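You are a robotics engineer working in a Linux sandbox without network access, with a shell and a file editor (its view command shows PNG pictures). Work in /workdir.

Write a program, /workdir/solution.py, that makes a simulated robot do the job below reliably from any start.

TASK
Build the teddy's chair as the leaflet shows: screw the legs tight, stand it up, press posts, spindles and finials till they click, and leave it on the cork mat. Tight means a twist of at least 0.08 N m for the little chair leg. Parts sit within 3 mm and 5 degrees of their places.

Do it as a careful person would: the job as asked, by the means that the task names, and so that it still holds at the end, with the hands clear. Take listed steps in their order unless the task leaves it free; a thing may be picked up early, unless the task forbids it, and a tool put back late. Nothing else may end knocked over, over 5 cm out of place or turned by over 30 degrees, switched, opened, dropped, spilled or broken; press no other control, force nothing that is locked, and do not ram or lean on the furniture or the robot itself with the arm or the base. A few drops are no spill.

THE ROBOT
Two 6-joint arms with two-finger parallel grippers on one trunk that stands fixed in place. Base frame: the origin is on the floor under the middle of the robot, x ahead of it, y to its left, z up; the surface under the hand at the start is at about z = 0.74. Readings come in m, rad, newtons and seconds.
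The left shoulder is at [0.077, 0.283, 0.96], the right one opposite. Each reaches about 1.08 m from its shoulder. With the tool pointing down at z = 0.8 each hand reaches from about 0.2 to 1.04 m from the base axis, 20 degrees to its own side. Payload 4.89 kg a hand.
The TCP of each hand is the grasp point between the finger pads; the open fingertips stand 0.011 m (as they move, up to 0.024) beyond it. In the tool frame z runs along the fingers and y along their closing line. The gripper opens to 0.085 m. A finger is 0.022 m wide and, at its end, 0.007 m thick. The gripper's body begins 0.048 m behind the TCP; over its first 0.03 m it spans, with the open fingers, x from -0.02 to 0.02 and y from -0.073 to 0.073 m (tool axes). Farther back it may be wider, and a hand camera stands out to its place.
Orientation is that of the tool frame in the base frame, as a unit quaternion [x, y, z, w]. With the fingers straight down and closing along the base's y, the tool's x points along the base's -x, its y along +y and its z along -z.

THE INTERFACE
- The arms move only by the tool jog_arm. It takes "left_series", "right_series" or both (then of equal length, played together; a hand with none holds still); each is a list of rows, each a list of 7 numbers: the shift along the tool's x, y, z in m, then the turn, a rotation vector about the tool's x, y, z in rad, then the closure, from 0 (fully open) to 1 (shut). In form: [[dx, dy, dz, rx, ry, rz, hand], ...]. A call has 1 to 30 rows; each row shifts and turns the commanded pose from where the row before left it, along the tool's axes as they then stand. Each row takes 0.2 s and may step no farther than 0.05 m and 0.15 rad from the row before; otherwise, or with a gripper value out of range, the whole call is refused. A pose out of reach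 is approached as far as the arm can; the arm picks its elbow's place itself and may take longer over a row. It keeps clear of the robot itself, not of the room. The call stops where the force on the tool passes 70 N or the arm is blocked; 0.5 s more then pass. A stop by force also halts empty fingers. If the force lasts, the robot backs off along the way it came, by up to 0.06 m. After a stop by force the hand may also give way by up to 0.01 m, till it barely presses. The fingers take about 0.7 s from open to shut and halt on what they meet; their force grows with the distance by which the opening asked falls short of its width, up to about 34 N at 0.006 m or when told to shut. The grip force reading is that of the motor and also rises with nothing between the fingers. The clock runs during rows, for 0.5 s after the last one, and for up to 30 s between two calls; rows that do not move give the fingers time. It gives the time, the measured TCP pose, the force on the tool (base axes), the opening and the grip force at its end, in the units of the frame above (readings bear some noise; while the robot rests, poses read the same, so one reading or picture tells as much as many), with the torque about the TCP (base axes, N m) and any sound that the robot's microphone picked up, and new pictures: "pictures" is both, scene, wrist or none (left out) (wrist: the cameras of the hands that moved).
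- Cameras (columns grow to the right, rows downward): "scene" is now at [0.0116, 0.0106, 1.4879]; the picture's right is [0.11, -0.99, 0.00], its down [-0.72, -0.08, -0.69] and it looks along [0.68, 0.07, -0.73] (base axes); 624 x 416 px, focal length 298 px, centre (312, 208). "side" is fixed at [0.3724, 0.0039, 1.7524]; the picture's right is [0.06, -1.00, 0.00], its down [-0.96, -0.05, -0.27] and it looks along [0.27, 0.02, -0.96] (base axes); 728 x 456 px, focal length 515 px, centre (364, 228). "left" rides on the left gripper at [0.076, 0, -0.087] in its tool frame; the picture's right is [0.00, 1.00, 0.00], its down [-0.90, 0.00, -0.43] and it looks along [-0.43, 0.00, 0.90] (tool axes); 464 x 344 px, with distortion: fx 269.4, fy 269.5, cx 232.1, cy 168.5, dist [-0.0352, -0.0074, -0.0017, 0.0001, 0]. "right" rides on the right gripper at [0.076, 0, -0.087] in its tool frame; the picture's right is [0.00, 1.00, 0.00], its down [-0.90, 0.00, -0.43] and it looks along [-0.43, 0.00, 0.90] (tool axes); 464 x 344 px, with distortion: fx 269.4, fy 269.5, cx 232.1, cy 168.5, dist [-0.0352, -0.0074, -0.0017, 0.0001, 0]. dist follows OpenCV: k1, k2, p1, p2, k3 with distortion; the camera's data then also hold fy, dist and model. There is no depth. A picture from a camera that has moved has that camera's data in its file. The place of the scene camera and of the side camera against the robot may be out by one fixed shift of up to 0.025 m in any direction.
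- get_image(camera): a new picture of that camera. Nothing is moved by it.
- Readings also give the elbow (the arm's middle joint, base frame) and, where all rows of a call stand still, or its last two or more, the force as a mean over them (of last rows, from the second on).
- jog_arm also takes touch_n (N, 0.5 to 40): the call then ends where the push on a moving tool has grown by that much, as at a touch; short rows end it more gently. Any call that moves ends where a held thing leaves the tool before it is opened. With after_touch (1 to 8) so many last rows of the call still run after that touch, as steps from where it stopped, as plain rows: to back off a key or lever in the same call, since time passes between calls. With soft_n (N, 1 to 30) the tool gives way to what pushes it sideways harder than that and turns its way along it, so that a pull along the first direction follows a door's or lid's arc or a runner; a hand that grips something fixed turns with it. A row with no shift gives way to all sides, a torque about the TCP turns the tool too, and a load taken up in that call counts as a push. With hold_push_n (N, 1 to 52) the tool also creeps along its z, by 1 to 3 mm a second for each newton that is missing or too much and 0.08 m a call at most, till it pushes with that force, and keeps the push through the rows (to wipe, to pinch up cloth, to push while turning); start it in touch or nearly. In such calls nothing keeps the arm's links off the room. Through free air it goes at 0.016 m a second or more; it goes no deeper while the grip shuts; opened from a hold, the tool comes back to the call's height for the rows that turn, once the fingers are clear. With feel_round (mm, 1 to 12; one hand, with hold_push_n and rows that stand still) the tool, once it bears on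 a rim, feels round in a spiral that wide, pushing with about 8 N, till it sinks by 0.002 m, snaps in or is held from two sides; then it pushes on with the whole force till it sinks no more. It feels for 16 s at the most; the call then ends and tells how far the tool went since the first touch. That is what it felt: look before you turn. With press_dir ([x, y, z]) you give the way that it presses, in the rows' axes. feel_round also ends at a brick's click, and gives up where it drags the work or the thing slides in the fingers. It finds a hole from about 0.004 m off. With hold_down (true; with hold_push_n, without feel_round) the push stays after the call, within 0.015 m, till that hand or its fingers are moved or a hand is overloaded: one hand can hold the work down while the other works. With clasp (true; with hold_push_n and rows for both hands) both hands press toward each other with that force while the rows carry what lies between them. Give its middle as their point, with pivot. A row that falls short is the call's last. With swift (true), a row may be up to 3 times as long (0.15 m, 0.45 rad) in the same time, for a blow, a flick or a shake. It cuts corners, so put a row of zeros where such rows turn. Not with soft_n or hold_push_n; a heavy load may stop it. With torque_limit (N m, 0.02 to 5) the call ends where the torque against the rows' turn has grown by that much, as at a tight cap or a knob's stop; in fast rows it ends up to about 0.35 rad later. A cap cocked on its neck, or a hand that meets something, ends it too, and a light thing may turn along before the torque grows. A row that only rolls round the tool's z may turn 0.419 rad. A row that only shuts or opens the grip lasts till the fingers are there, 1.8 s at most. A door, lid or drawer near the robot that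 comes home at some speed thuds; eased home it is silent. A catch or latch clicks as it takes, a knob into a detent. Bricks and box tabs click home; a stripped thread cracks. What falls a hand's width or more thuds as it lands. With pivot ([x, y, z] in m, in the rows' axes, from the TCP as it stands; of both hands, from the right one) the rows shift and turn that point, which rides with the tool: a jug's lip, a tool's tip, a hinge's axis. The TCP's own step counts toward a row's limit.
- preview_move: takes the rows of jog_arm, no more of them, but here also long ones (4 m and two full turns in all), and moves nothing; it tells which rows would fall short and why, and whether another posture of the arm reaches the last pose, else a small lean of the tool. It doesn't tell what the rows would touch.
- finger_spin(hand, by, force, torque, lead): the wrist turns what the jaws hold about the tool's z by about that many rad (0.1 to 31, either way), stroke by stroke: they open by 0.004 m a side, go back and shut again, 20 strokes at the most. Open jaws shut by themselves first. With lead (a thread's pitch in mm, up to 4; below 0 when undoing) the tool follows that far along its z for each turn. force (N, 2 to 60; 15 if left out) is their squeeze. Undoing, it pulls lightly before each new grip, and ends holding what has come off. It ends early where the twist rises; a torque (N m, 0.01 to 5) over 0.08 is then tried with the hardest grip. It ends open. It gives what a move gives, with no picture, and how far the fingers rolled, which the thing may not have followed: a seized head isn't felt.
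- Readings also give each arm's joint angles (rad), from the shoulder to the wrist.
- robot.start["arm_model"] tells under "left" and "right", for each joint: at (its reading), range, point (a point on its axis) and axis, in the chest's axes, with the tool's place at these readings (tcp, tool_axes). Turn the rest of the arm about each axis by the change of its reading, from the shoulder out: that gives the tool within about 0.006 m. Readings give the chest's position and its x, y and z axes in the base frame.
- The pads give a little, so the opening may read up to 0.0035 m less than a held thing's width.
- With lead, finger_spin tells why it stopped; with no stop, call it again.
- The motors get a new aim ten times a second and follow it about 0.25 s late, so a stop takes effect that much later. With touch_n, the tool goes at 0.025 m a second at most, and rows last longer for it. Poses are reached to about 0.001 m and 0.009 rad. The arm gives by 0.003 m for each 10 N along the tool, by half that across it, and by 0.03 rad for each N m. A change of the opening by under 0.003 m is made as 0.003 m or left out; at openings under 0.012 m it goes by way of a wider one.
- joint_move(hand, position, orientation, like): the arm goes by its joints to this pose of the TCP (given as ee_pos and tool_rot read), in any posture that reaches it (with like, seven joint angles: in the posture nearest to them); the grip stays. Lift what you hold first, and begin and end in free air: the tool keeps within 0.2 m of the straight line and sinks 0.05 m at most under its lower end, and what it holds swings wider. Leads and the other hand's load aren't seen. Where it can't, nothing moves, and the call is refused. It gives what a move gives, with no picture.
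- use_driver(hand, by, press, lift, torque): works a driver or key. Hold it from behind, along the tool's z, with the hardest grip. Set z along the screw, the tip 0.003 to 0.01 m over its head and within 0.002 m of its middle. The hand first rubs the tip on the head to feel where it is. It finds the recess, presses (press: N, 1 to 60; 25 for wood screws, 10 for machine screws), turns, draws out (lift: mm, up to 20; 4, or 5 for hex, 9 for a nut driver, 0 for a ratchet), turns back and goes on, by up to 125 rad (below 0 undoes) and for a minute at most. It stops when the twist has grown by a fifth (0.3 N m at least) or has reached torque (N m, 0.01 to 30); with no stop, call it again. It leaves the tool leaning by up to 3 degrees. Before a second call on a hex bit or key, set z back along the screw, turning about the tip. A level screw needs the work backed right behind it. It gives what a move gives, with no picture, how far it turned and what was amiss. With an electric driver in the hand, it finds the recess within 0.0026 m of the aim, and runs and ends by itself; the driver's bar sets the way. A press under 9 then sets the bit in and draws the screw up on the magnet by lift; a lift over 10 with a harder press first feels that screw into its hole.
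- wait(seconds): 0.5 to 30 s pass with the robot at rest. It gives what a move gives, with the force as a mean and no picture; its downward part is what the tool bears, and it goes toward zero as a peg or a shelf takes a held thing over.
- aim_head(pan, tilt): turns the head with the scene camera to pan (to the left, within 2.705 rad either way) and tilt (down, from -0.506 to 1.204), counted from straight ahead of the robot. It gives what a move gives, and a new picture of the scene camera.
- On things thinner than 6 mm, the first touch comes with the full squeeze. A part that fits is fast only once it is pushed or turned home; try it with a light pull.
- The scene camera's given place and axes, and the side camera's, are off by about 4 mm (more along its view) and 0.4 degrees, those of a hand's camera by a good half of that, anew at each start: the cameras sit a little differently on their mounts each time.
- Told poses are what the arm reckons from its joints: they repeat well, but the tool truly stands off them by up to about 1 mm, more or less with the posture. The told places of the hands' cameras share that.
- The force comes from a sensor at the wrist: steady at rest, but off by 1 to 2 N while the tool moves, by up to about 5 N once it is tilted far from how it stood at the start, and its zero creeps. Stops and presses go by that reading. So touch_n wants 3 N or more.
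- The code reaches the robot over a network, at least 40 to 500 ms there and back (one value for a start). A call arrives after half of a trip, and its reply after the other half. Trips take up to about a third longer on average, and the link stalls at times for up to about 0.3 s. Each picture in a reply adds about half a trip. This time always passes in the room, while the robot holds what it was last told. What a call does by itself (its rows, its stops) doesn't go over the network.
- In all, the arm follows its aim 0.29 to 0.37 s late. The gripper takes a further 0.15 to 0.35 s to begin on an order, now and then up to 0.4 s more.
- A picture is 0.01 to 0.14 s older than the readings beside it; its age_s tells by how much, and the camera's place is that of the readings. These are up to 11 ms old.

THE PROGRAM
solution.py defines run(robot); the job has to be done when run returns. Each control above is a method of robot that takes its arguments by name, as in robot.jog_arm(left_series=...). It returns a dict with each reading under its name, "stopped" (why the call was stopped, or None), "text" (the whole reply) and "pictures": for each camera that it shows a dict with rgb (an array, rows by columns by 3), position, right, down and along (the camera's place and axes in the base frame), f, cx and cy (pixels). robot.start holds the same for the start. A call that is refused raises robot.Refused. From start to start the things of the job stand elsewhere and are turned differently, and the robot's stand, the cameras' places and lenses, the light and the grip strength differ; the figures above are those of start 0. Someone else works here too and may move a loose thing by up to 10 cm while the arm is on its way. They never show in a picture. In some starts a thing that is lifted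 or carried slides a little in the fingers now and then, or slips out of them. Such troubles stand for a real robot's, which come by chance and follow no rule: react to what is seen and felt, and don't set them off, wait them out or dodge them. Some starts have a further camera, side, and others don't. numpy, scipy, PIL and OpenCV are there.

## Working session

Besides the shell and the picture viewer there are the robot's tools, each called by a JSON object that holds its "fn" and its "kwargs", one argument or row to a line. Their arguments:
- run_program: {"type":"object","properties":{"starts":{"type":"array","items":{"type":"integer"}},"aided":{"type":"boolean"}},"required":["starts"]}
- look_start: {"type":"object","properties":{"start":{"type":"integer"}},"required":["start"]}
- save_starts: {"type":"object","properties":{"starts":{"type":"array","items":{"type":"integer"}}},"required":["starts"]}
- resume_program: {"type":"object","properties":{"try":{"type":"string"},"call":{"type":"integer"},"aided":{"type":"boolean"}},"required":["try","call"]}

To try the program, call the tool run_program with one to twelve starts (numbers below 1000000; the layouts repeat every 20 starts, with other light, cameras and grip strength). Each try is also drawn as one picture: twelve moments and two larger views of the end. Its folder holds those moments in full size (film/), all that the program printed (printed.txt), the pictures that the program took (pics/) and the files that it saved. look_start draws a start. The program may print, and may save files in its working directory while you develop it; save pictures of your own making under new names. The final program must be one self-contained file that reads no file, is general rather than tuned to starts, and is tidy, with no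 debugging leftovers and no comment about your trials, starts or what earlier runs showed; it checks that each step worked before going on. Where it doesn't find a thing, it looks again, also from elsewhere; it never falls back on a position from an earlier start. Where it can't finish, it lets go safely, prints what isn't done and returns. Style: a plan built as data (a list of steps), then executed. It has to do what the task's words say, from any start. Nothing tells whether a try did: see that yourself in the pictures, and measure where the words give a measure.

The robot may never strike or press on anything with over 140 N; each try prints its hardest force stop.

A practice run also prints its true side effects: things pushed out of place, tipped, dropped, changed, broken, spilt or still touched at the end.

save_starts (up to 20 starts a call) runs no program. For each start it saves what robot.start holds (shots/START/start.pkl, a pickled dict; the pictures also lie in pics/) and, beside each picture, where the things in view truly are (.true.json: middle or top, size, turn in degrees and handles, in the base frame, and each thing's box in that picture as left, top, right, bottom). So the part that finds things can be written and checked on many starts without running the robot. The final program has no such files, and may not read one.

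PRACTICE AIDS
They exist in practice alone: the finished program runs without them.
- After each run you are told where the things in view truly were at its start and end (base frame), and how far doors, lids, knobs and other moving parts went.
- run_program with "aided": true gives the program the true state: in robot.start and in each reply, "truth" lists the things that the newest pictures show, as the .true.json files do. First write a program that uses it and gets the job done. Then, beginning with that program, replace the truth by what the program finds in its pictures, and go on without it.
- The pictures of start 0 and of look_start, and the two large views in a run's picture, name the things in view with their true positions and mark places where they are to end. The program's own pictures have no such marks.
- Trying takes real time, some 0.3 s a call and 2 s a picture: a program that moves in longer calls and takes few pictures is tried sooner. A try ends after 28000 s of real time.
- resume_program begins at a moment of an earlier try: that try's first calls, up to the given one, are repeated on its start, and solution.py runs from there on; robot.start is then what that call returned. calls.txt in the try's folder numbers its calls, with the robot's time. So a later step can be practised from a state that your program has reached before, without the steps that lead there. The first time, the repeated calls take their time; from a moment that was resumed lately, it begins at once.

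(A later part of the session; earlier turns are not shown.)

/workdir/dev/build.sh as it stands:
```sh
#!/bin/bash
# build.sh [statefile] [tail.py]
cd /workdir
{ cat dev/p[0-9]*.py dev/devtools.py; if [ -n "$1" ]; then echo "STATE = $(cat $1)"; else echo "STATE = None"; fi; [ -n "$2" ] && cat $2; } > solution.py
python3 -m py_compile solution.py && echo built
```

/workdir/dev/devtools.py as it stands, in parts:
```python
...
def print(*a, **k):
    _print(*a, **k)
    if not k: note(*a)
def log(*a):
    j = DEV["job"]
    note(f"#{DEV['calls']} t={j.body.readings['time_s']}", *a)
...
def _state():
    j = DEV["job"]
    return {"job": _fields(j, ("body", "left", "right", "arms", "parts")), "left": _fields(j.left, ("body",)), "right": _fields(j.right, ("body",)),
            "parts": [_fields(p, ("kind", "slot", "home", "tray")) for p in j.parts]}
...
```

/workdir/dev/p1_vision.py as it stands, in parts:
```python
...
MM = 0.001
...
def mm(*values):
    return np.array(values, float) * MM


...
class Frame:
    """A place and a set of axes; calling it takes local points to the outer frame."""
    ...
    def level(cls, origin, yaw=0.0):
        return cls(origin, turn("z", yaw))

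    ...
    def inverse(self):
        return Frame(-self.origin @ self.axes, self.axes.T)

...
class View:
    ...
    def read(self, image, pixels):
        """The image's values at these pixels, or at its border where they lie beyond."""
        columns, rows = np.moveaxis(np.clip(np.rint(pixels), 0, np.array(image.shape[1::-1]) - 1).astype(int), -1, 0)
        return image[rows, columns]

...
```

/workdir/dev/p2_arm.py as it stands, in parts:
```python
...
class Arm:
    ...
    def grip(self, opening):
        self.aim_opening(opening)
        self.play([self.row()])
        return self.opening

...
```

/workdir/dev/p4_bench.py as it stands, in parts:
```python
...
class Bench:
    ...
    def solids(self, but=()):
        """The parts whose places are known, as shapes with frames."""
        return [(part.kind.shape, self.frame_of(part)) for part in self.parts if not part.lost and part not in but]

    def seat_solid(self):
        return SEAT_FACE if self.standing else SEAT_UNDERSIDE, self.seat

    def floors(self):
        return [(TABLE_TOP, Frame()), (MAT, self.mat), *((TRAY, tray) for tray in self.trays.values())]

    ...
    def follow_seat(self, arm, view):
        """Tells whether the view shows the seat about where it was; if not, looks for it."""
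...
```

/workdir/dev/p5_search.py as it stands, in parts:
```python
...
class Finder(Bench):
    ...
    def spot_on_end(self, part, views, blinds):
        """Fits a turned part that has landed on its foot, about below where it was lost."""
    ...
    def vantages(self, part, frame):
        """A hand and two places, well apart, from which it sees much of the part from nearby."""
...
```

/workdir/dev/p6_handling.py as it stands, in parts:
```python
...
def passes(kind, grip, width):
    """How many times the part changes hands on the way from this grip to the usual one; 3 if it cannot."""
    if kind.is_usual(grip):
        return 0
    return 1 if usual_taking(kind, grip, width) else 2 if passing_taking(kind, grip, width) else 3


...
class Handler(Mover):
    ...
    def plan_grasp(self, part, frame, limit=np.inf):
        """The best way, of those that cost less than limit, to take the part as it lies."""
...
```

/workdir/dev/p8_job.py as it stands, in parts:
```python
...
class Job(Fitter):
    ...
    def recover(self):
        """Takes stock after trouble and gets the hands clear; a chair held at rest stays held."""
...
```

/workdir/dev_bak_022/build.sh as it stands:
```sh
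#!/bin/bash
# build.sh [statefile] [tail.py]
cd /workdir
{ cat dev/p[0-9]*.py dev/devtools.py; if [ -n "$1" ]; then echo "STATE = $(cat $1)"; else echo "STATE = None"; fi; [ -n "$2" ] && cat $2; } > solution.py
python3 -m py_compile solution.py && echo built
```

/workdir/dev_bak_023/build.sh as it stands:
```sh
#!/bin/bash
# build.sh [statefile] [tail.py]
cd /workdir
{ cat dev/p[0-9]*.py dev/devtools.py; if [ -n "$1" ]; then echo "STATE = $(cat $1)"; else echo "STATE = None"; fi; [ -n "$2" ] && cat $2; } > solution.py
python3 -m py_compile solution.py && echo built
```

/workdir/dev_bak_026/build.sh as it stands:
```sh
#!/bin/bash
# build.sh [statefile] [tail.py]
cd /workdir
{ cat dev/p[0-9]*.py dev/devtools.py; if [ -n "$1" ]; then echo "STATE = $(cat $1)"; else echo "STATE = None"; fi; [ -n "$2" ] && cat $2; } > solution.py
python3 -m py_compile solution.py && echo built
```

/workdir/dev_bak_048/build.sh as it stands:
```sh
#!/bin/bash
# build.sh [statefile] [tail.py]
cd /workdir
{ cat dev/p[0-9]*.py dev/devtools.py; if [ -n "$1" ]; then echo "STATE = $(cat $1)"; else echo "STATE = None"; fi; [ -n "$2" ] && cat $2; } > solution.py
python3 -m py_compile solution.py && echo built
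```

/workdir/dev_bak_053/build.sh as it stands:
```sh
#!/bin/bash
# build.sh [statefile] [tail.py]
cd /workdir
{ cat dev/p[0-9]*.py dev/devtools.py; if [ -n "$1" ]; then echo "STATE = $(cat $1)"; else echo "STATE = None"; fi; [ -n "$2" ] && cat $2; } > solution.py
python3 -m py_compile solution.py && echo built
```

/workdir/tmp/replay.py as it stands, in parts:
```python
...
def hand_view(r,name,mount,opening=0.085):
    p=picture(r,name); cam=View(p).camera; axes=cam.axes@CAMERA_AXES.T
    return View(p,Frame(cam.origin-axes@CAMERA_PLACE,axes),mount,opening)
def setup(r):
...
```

```bash
cd /workdir && cat dev/devtools.py; cat > tmp/y6.py <<'EOF'
exec(open('/workdir/tmp/y1.py').read().split("if __name__")[0])
f=Frame(mm(810.1,-129.5,757.8))
arm,places=j.vantages(part,f); print('vantages',arm and arm.side,places)
t=time.time(); g=j.plan_grasp(part,f); print(g and (g.cost,g.arm.side,f@g.grip,g.withdrawal,passes(part.kind,g.grip,g.opening-12*MM)),time.time()-t)
r='056_start78'; log=lambda *a:None
j=setup(r); j.seat=Frame.level([0.76,-0.056,j.seat.origin[2]],j.seat.yaw); j.parts[0].fitted=True
part=j.parts[1]; part.lost=True
print(j.follow_seat(j.right,hand_view(r,'138_right',j.right.mount)),j.seat)
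blinds=[j.seat_solid(),*j.solids([part]),*j.floors()[2:]]
views=[hand_view(r,n,j.arms[n.split('_')[1]].mount) for n in '141_left 144_left 146_left 148_left 150_left 153_left 156_right 158_right 161_right 163_right 165_right 167_right'.split()]
for xy in ((780,-110),(760,100),(790,300),(700,180),(860,0)):
    part.stray=Frame(mm(*xy,900)); fit=j.spot_on_end(part,views,blinds); print(xy,fit.frame,round(fit.share,2))
EOF
timeout 500 python3 tmp/y6.py 2>&1 | tail -9 | cut -c1-300
```

```text
import pickle, time
np.set_printoptions(precision=2, suppress=True, linewidth=250, legacy="1.25")
DEV = {"job": None, "calls": 0, "truth": [], "t0": time.time()}
_print = print
def note(*a): _print(*a, file=open("log.txt", "a"))
def print(*a, **k):
    _print(*a, **k)
    if not k: note(*a)
def log(*a):
    j = DEV["job"]
    note(f"#{DEV['calls']} t={j.body.readings['time_s']}", *a)
def trace(*a):
    print(f"#{DEV['calls']}", *a, file=open("trace.txt", "a"))
def _c(t): return np.array(t.get("centre", t.get("top")))
def truth(arm=None, wide=False):
    j = DEV["job"]
    if "truth" not in j.body.robot.start: return
    if arm is not None:
        f = arm.tool @ arm.held; sh = arm.load.kind.shape
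        c = f([0, 0, (sh.top + sh.bottom + (8 * MM if arm.load.kind is RAIL else 0)) / 2])
        near = [t for t in DEV["truth"] if np.linalg.norm(_c(t) - c) < 0.04 and t["name"].split()[-1] == arm.load.kind.name.split()[-1]]
        seat = [t for t in DEV["truth"] if "seat" in t["name"]]
        note("    TRUEHELD", [((_c(t) - c) @ arm.tool.axes / MM, t.get("tilt")) for t in near], "seat", [((_c(t) - j.seat.origin) / MM, round(wrap(t["yaw"] + 90 - j.seat.yaw, 180), 1), t.get("tilt")) for t in seat])
        return
    r = j.body.do("get_image", camera="scene")
    c = j.seat.origin
    note("    TRUE", [(t["name"].split()[-1], [int(round(v*1000)) for v in _c(t)], t["yaw"], t.get("tilt")) for t in r["truth"] if wide or (np.hypot(*(_c(t)-c)[:2]) < 0.15 and (j.parts[-1].fitted or t["name"].split()[-1] in ("seat", "mat")))])
_do = Body.do
def _counted(self, control, **kw):
    DEV["calls"] += 1
    r = _do(self, control, **kw)
    if r.get("truth"): DEV["truth"] = r["truth"]
    for l in r["text"].split("\n"):
        if any(w in l.lower() for w in ("sound", "click", "thud", "crack", "heard", "slid", "left the")): log("TEXT", l[:200])
    return r
Body.do = _counted
_look = Arm.look
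def _saved(self, *a, **k):
    v = _look(self, *a, **k)
    pickle.dump({"side": self.side, "picture": self.body.readings["pictures"][self.side], "tool": (self.tool.origin, self.tool.axes), "mount": (self.mount.origin, self.mount.axes), "opening": self.opening, "truth": DEV["truth"], "tag": DEV.get("tag"), "state": _state()}, open(f"v{DEV['calls']:04d}.pkl", "wb"))
    return v
Arm.look = _saved
def _plain(x):
    if isinstance(x, Frame): return ("F", x.origin.tolist(), x.axes.tolist())
    if isinstance(x, np.ndarray): return ("A", x.tolist())
    if isinstance(x, Part): return ("P", DEV["job"].parts.index(x))
    if isinstance(x, dict): return {k: _plain(v) for k, v in x.items()}
    if isinstance(x, list): return [_plain(v) for v in x]
    if isinstance(x, (np.floating, np.integer, np.bool_)): return x.item()
    return x
def _back(x):
    if isinstance(x, tuple) and x and x[0] == "F": return Frame(x[1], x[2])
    if isinstance(x, tuple) and x and x[0] == "A": return np.array(x[1])
    if isinstance(x, tuple) and x and x[0] == "P": return DEV["job"].parts[x[1]]
    if isinstance(x, dict): return {k: _back(v) for k, v in x.items()}
    if isinstance(x, list): return [_back(v) for v in x]
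    return x
def _true_of(part, near=None):
    j = DEV["job"]
    word = {"short post": "arm post"}.get(part.kind.name, part.kind.name)
    T = [t for t in DEV["truth"] if word in t["name"]]
    others = [j.frame_of(p)(p.kind.shape.centre) for p in j.parts if p.kind is part.kind and p is not part]
    return [t for t in T if all(np.linalg.norm(_c(t) - o) > 0.012 for o in others)]
def true_part(part, frame):
    if "truth" not in DEV["job"].body.robot.start: return
    if frame is None:
        DEV["job"].body.do("get_image", camera="scene")
        T = _true_of(part) or DEV.get("seen", {}).get(part.kind.name, [])
        if T: note("    TRUELOST", DEV["job"].parts.index(part), T[0])
        return
    c = frame(part.kind.shape.centre + UP * 4 * MM * (part.kind is RAIL))
    note("    TRUEPART", [((_c(t) - c) / MM, t["yaw"], t.get("tilt")) for t in _true_of(part) if np.linalg.norm(_c(t) - c) < 0.05], "mine", c / MM, frame.axes @ part.kind.lengthwise, round(frame.tilt))
_suspects, _about = Finder.suspects, Finder.look_about
def _tagged_suspects(self, part):
    DEV["hunting"], DEV["seen"] = part, {}
    try: return _suspects(self, part)
    finally: DEV["hunting"] = None
def _tagged_about(self, arm, place):
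    part = DEV.get("hunting")
    DEV["tag"] = ("wide", self.parts.index(part)) if part else None
    try:
        v = _about(self, arm, place)
        if part and _true_of(part): DEV["seen"][part.kind.name] = _true_of(part)
        return v
    finally: DEV["tag"] = None
Finder.suspects, Finder.look_about = _tagged_suspects, _tagged_about
_carry, _move = Bench.carry, Arm.move
def _carrying(self, arm, target):
    DEV["carrying"] = arm
    try: _carry(self, arm, target)
    finally: DEV["carrying"] = None
def _dropping(self, *stops, **kw):
    """DEV["drops"]: part index -> share of the way to the chair at which the hand lets go"""
    j = DEV["job"]; k = j.parts.index(self.load) if self.load else None
    if DEV.get("carrying") is not self or k not in DEV.get("drops", {}): return _move(self, *stops, **kw)
    share = DEV["drops"].pop(k)
    stops = [self.tool, *stops]
    rows = sum((self.rows(a, b) for a, b in zip(stops, stops[1:])), [])
    n = min(len(rows), int(share * (len(rows) + 1)))
    opened = 1 - (self.opening + 0.012) / 0.085
    rows = (rows + [self.row()] * 4)[:n + 4]
    rows = rows[:max(n - 1, 0)] + [r[:6] + [opened] for r in rows[max(n - 1, 0):]]
    log("INJECT", k, share, n)
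    if len(rows) > 30: self.body.do("jog_arm", **{self.side + "_series": rows[:-20]}); rows = rows[-20:]
    self.body.do("jog_arm", **{self.side + "_series": rows})
    self.body.do("jog_arm", **{self.side + "_series": [self.row()[:6] + [opened]] * 4})
    self.body.do("jog_arm", **{self.side + "_series": [self.row()]})
    raise Trouble("DEV drop")
Bench.carry, Arm.move = _carrying, _dropping
_pick, _grip, _hold = Handler.pick, Arm.grip, Arm.take_hold
def _sliding_pick(self, part):
    """DEV["slides"]: part index -> mm by which the hand takes the rod too high"""
    DEV["slide"] = DEV.get("slides", {}).pop(self.parts.index(part), 0) * MM
    try: _pick(self, part)
    finally: DEV["slide"] = 0
def _sliding_grip(self, opening):
    if DEV.get("slide") and opening == 0:
        self.slide(UP * DEV["slide"], 0.01); log("INJECT slide", DEV["slide"])
        _grip(self, 0); return next(p for p in DEV["job"].parts if not p.fitted).kind.width
    return _grip(self, opening)
def _sliding_hold(self, part, frame, grip):
    _hold(self, part, frame.raised(DEV.get("slide", 0)), grip)
Handler.pick, Arm.grip, Arm.take_hold = _sliding_pick, _sliding_grip, _sliding_hold
def _fields(o, skip): return {k: _plain(v) for k, v in vars(o).items() if k not in skip}
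def _state():
    j = DEV["job"]
    return {"job": _fields(j, ("body", "left", "right", "arms", "parts")), "left": _fields(j.left, ("body",)), "right": _fields(j.right, ("body",)),
            "parts": [_fields(p, ("kind", "slot", "home", "tray")) for p in j.parts]}
def _load(job, state):
    DEV["job"] = job
    for o, d in [(job, state["job"]), (job.left, state["left"]), (job.right, state["right"]), *zip(job.parts, state["parts"])]:
        for k, v in d.items(): setattr(o, k, _back(v))
def checkpoint(index):
    open(f"state_{DEV['calls']:04d}.txt", "w").write(repr((DEV["calls"], index, _state())))
def restore(job):
    DEV["job"] = job
    if "setup" in DEV: DEV["setup"](job)
    if STATE is None: return 0
    DEV["calls"], index, state = STATE
    _load(job, state)
    if job.standing and job.place is None: job.place = job.seat
    return index
Frame.__repr__ = lambda self: f"{np.round(self.origin / MM, 1)} mm, yaw {self.yaw:.2f}, tilt {self.tilt:.2f}"
def run(robot):
    job = Job(robot)
    plan = make_plan(job)
    start = restore(job)
    for index, step in enumerate(plan):
        if index < start: continue
        DEV["index"] = index
        log("STEP", index, step.name)
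        if not carry_out(job, step):
            carry_out(job, Step("let go", job.stand_down, ()), troubled=True)
            print("Not done:", "; ".join(step.name for step in plan[index:]))
            return
        checkpoint(index + 1)
        if index >= DEV.get("last", 99): return
    print("The chair is built and stands on the mat.")
True [703.3 -70.3 887. ] mm, yaw 166.42, tilt 0.00
vantages right [[ 767.1 -204.   935.1] mm, yaw 60.00, tilt 155.00, [ 824.8 -138.   864.9] mm, yaw 150.00, tilt 155.00]
(np.float64(1.5714285714285714), 'right', [ 810.1 -129.5  825.8] mm, yaw 165.00, tilt 180.00, array([0.  , 0.  , 0.01]), 0) 0.2800328731536865
True [759.5 -55.3 762. ] mm, yaw -24.87, tilt 0.00
(780, -110) [740.3 -33.1 755.8] mm, yaw -0.00, tilt 0.00 0.22
(760, 100) [724.1  24.2 749.9] mm, yaw -0.00, tilt 0.00 0.31
(790, 300) [801.7 258.6 744. ] mm, yaw -0.00, tilt 0.00 0.29
(700, 180) [700.5 248.1 743. ] mm, yaw -0.00, tilt 0.00 0.32
(860, 0) [806.2  43.  749.7] mm, yaw -0.00, tilt 0.00 0.26
```

```bash
cd /workdir && cat > tmp/y7.py <<'EOF'
exec(open('/workdir/tmp/y1.py').read().split("if __name__")[0])
s=open('/workdir/dev/devtools.py').read()
DEV={"job":j}
exec(s[s.index('def _plain'):s.index('def _back')]); exec(s[s.index('def _fields'):s.index('def _load')])
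part.stray,part.lost=None,False
j.right.load,j.right.held,j.right.closure=part,part.kind.grip.inverse(),1.0
open('/workdir/tmp/state.txt','w').write(repr((302,13,_state())))
EOF
python3 tmp/y7.py | tail -1 && cat > tmp/t.py <<'EOF'
DEV["last"]=13
_restore=restore
def restore(job):
    index=_restore(job); log("tool",job.right.tool,job.right.opening); job.recover(); return index
EOF
bash dev/build.sh tmp/state.txt tmp/t.py; head -c 600 tmp/state.txt
```

```text
True [703.3 -70.3 887. ] mm, yaw 166.42, tilt 0.00
(302, 13, {'job': {'trays': {'left': ('F', [0.7433817059992501, 0.23657500127086062, 0.76], [[0.9777205398469192, -0.20991080477538188, 0.0], [0.20991080477538188, 0.9777205398469193, 0.0], [0.0, 0.0, 0.9999999999999998]]), 'right': ('F', [0.7208407355019338, -0.404651263205287, 0.76], [[0.9999692609443973, -0.00784073761299077, 0.0], [0.00784073761299077, 0.9999692609443972, 0.0], [0.0, 0.0, 0.9999999999999998]])}, 'mat': ('F', [0.7076079188726492, -0.08916230454675632, 0.744], [[0.9696318128373892, -0.24456931028581372, 0.0], [0.2445693102858138, 0.9696318128373889, 0.0], [0.0, 0.0, 0.999999  File "solution.py", line 2723
    STATE = (302, 13, {'job': {'trays': {'left': ('F', [0.7433817059992501, 0.23657500127086062, 0.76], [[0.9777205398469192, -0.20991080477538188, 0.0], [0.20991080477538188, 0.9777205398469193, 0.0], [0.0, 0.0, 0.9999999999999998]]), 'right': ('F', [0.7208407355019338, -0.404651263205287, 0.76], [[0.9999692609443973, -0.00784073761299077, 0.0], [0.00784073761299077, 0.9999692609443972, 0.0], [0.0, 0.0, 0.9999999999999998]])}, 'mat': ('F', [0.7076079188726492, -0.08916230454675632, 0.744], [[0.9696318128373892, -0.24456931028581372, 0.0], [0.2445693102858138, 0.9696318128373889, 0.0], [0.0, 0.0, 0.9999999999999998]]), 'seat': ('F', [0.7033060073541271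, -0.07025921160614389, 0.887], [[-0.9720598070718786, -0.23473331990874674, 0.0], [0.2347333199087467, -0.9720598070718787, 0.0], [0.0, 0.0, 1.0]]), 'leaflet': ('F', [0.9584570081723118, 0.04272035370997914, 0.74], [[0.9972607140202201, 0.07396667000670452, 0.0], [-0.07396667000670452, 0.9972607140202201, 0.0], [0.0, 0.0, 0.9999999999999999
                                                                                                                                                                                                                                                                                                                                                                                                                                                                                                                                                                                                                                                                                                                                                                                                                                                                                                                                                                                                                                           ^
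SyntaxError: invalid syntax
```

```bash
cd /workdir && sed -i "s/^part.stray,part.lost=None,False/del j.park, j.left.travel, j.left.look, j.right.travel, j.right.look\npart.stray,part.lost=None,False/" tmp/y7.py && python3 tmp/y7.py | tail -1 && grep -c "function" tmp/state.txt; bash dev/build.sh tmp/state.txt tmp/t.py 2>&1 | cut -c1-200
```

```text
True [703.3 -70.3 887. ] mm, yaw 166.42, tilt 0.00
0
built
```

{"fn": "resume_program", "kwargs": {
  "try": "056_start69",
  "call": 302
}}

```text
start 69: the program ran to its end; ended at 1112 s after 151 calls; force stops 0; side effects: none; picture: runs/057_start69/film.png
truly, at the start (base frame, m): cork mat top [0.708, -0.089, 0.744], turned -76.0 degrees; little chair seat middle [0.708, -0.089, 0.753], turned 104.0 degrees; armrest middle [0.801, 0.18, 0.773], turned -78.0 degrees; armrest middle [0.695, 0.247, 0.773], turned 12.0 degrees; top rail middle [0.63, -0.405, 0.777], turned -90.0 degrees; little chair leg middle [0.814, 0.308, 0.818], turned -78.0 degrees; little chair leg middle [0.828, 0.245, 0.818], turned -78.0 degrees; little chair leg middle [0.751, 0.295, 0.818], turned -78.0 degrees; little chair leg middle [0.764, 0.231, 0.818], turned -78.0 degrees; back post middle [0.81, -0.345, 0.824], turned -90.0 degrees; back post middle [0.81, -0.465, 0.824], turned -90.0 degrees; short arm post middle [0.695, -0.345, 0.789], turned -90.0 degrees; short arm post middle [0.695, -0.465, 0.789], turned -90.0 degrees; back spindle middle [0.753, -0.345, 0.821], turned -90.0 degrees; back spindle middle [0.78, -0.405, 0.821], turned -90.0 degrees; back spindle middle [0.753, -0.465, 0.821], turned -90.0 degrees
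truly, at the end (base frame, m): cork mat top [0.709, -0.089, 0.744], turned -76.0 degrees; little chair seat middle [0.703, -0.07, 0.878], turned 76.0 degrees; armrest middle [0.801, 0.18, 0.773], turned -78.0 degrees; armrest middle [0.695, 0.247, 0.773], turned 12.0 degrees; top rail middle [0.63, -0.405, 0.777], turned -90.0 degrees; little chair leg middle [0.674, -0.013, 0.811], turned -112.0 degrees; little chair leg middle [0.733, -0.126, 0.811], turned -107.0 degrees; little chair leg middle [0.651, -0.106, 0.811], turned -111.0 degrees; little chair leg middle [0.756, -0.033, 0.811], turned -112.0 degrees; back post middle [0.663, 0.008, 0.951], turned -103.0 degrees; back post middle [0.631, -0.12, 0.951], turned -104.0 degrees; short arm post middle [0.753, -0.014, 0.916], turned -104.0 degrees; short arm post middle [0.695, -0.465, 0.789], turned -90.0 degrees; back spindle middle [0.753, -0.345, 0.821], turned -90.0 degrees; back spindle middle [0.78, -0.405, 0.821], turned -90.0 degrees; back spindle middle [0.753, -0.465, 0.821], turned -90.0 degrees
press in part 7 (short post): the right hand lost what it held
press in part 7 (short post): the right arm does not get to [0.67 0.06 1.14]: out of reach
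```

```bash
cd /workdir && cp tmp/clean_056.py solution.py; cut -c1-230 runs/057_start69/log.txt | grep -v freely
```

```text
#302 t=723.9 tool [801.3 -98.9 984.1] mm, yaw -76.60, tilt 179.77 0.0
#306 t=731.0 STEP 13 press in part 7 (short post)
#308 t=735.3 seat 0.85 0.77 [702.3 -70.3 887. ] mm, yaw 166.47, tilt 0.00 [1.02 0.24 0.  ]
#334 t=788.0 lead 0.12 [ 951.51 -104.51  766.11] [-0.07 -0.76  0.65] 2 0.53
#334 t=788.0 lead 0.12 [434.93 130.12 742.53] [ 0.36 -0.93  0.05] 1 0.39
#334 t=788.0 suspects [(0.53, array([950., -94., 754.])), (0.39, array([434., 131., 740.])), (0.81, array([ 809., -130.,  787.])), (0.55, array([ 697., -345.,  788.])), (0.27, array([750., -12., 919.])), (0.34, array([ 720., -143.
#338 t=830.3 closely right Fit(frame=[ 811.4 -128.5  755.3] mm, yaw -0.00, tilt 0.43, share=0.8440860215053764, shares=array([0.84]))
#338 t=830.3 grasp 1.6 right lean 0 [-0.  0. 68.] [ 0. -0. -1.] [0. 0. 6.] (141.24118164156732, 0.11556144969453341)
#343 t=844.1 grip 0.0168 [0.27 0.33 0.78]
#345 t=851.0 carry 15 [1126, 1088, 1050, 1012, 974, 936, 898, 866, 866, 899, 937, 975, 1013, 1013, 1013] 90
#346 t=853.3 TEXT heard: thud
#346 t=853.3 TEXT stopped in row 7 (right hand): the held thing left the tool; the commanded pose is now the measured one
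press in part 7 (short post): the right hand lost what it held
#346 t=853.3 TROUBLE
#352 t=864.3 seat 0.85 0.79 [702.3 -70.2 887. ] mm, yaw 166.41, tilt 0.00 [-0.03 -0.02  0.  ]
#378 t=915.5 lead 2.59 [ 852.8  -168.01  750.66] [-0.44  0.9   0.06] 9 0.6
#378 t=915.5 lead 0.66 [ 841.91 -185.9   778.24] [-0.24  0.91 -0.33] 4 0.53
#378 t=915.5 lead 0.25 [954.34 -26.46 762.02] [-0.43 -0.88  0.21] 3 0.58
#378 t=915.5 lead 0.23 [950.24 -90.11 758.71] [-0.34  0.92  0.2 ] 3 0.63
#378 t=915.5 suspects [(0.6, array([ 854., -171.,  750.])), (0.53, array([ 846., -179.,  766.])), (0.58, array([951., -51., 752.])), (0.63, array([949., -86., 757.])), (0.41, array([815., -44., 784.])), (0.44, array([ 696., -346.,
#385 t=963.5 closely right Fit(frame=[944.4 -61.9 763.7] mm, yaw 101.45, tilt 103.46, share=0.4262295081967213, shares=array([0.43]))
#393 t=987.0 closely right Fit(frame=[ 842.8 -144.8  747.3] mm, yaw 115.54, tilt 89.89, share=0.75, shares=array([0.75]))
#393 t=987.0 grasp 8.4 right lean 0 [-7.98 16.69 55.  ] [ 0.43 -0.9   0.  ] [0. 0. 6.] (108.60511107324702, 0.08778588172736801)
#398 t=1001.2 grip 0.0168 [ 0.05 -0.39  0.11]
press in part 7 (short post): the right arm does not get to [0.67 0.06 1.14]: out of reach
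#406 t=1016.2 TROUBLE
#418 t=1037.7 examined [0.89] [-1.96  0.12  0.93] 0.7470969761009069
#426 t=1050.0 taken 0.0164 [-3.   2.  -1.5] [-0.2  1.6 -1.8]
#434 t=1068.8 examined [0.8] [ 0.59  0.2  -1.03] 0.5939058366739519
#438 t=1078.3 taken 0.0168 [ 1.1  0.8 -2. ] [-2.   1.6 -1.4]
#441 t=1084.8 carry 14 [1147, 1109, 1071, 1033, 995, 957, 919, 881, 873, 911, 949, 987, 987, 987] 0
#443 t=1092.5 seat 0.79 0.64 [703.7 -70.  887. ] mm, yaw 166.71, tilt 0.00 [-1.36 -0.57  0.  ]
#446 t=1101.0 touch True [-0.6   0.15  3.21]
#447 t=1103.0 push 13 [752.9 -12.8 931.8] [-0.7  0.9 12.5]
#448 t=1105.1 TEXT heard: snap
#448 t=1105.1 push 21 [753.  -13.  930.6] [-0.5  1.4 20.5]
```

```bash
cd /workdir && python3 dev/final.py && python3 dev/lint.py solution.py; diff tmp/clean_056.py solution.py; md5sum solution.py; cp solution.py tmp/clean_058.py
```

```text
attributes never read set()
/workdir/solution.py 2515 lines
unknown attributes set()
109a110
> BLUE = np.array([0.0, 0.0, 1.0])
872c873
< PEG_TIP_SHAPE = Board(rectangle(mm(3.8, 3.8), 1.85 * MM), -0.01 * MM, 0.0, key=RED, spacing=0.4 * MM)
---
> PEG_TIP_SHAPE = Board(rectangle(mm(3.8, 3.8), 1.85 * MM), -0.01 * MM, 0.0, key=BLUE, spacing=0.4 * MM)
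1462a1464,1482
>     def spot_on_end(self, part, views, blinds):
>         """Fits a turned part that has landed on its foot, about below where it was lost."""
>         shape = part.kind.shape
>         frame = Frame(part.stray(shape.centre)).at_height((TABLE + MAT_TOP) / 2 - shape.bottom)
>         centre, shifts = frame(shape.centre), grid(80 * MM, 80 * MM, 0, step=2 * MM)
>         room = np.min([solid.distance(at.local(centre + shifts)) for solid, at in blinds], axis=0)
>         ratings = rate_outline(views, Model.of(shape), frame, shifts) * (room > part.kind.girth)
>         shift = shifts[np.argmax(ratings)]
>         return self.fit_upright(views, shape, frame.shifted(shift), blinds)
> 
>     @staticmethod
>     def fit_upright(views, shape, frame, blinds):
>         """Fits a shape near this frame, without turning it, in the views that show it."""
>         centre = frame(shape.centre)
>         showing = [view for view in views if view.shows(centre) and in_sight(blinds, centre, view.camera.origin, -MM)]
>         if not showing:
>             return Fit(frame, 0.0, ())
>         return fit_outline(varied_views(showing, centre), Model.of(shape, blinds), frame, range(3))
> 
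1475,1482c1495,1496
<         if not kind.round:
<             fits.append(self.spot_on_chair(kind, views, blinds))
<         for socket in self.sockets(part):
<             centre = socket(kind.shape.centre)
<             showing = [view for view in views
<                        if view.shows(centre) and in_sight(blinds, centre, view.camera.origin, -MM)]
<             if showing:
<                 fits.append(fit_outline(varied_views(showing, centre), Model.of(kind.shape, blinds), socket, range(3)))
---
>         fits.append(self.spot_on_end(part, views, blinds) if kind.round else self.spot_on_chair(kind, views, blinds))
>         fits += [self.fit_upright(views, kind.shape, socket, blinds) for socket in self.sockets(part)]
2165c2179
<         touched = arm.reading("force")[2] > free + 4 or arm.lower_to(home - 3 * MM)
---
>         touched = arm.reading("force")[2] > free + 4 or arm.lower_to(home - 5 * MM)
2425a2440,2442
>         """Takes a hand up out of the way; one that still holds its part properly stays low to try again."""
>         if arm.load and arm.holds_properly():
>             return
4a2639f537b045d81bf64a2e4234d369  solution.py
```

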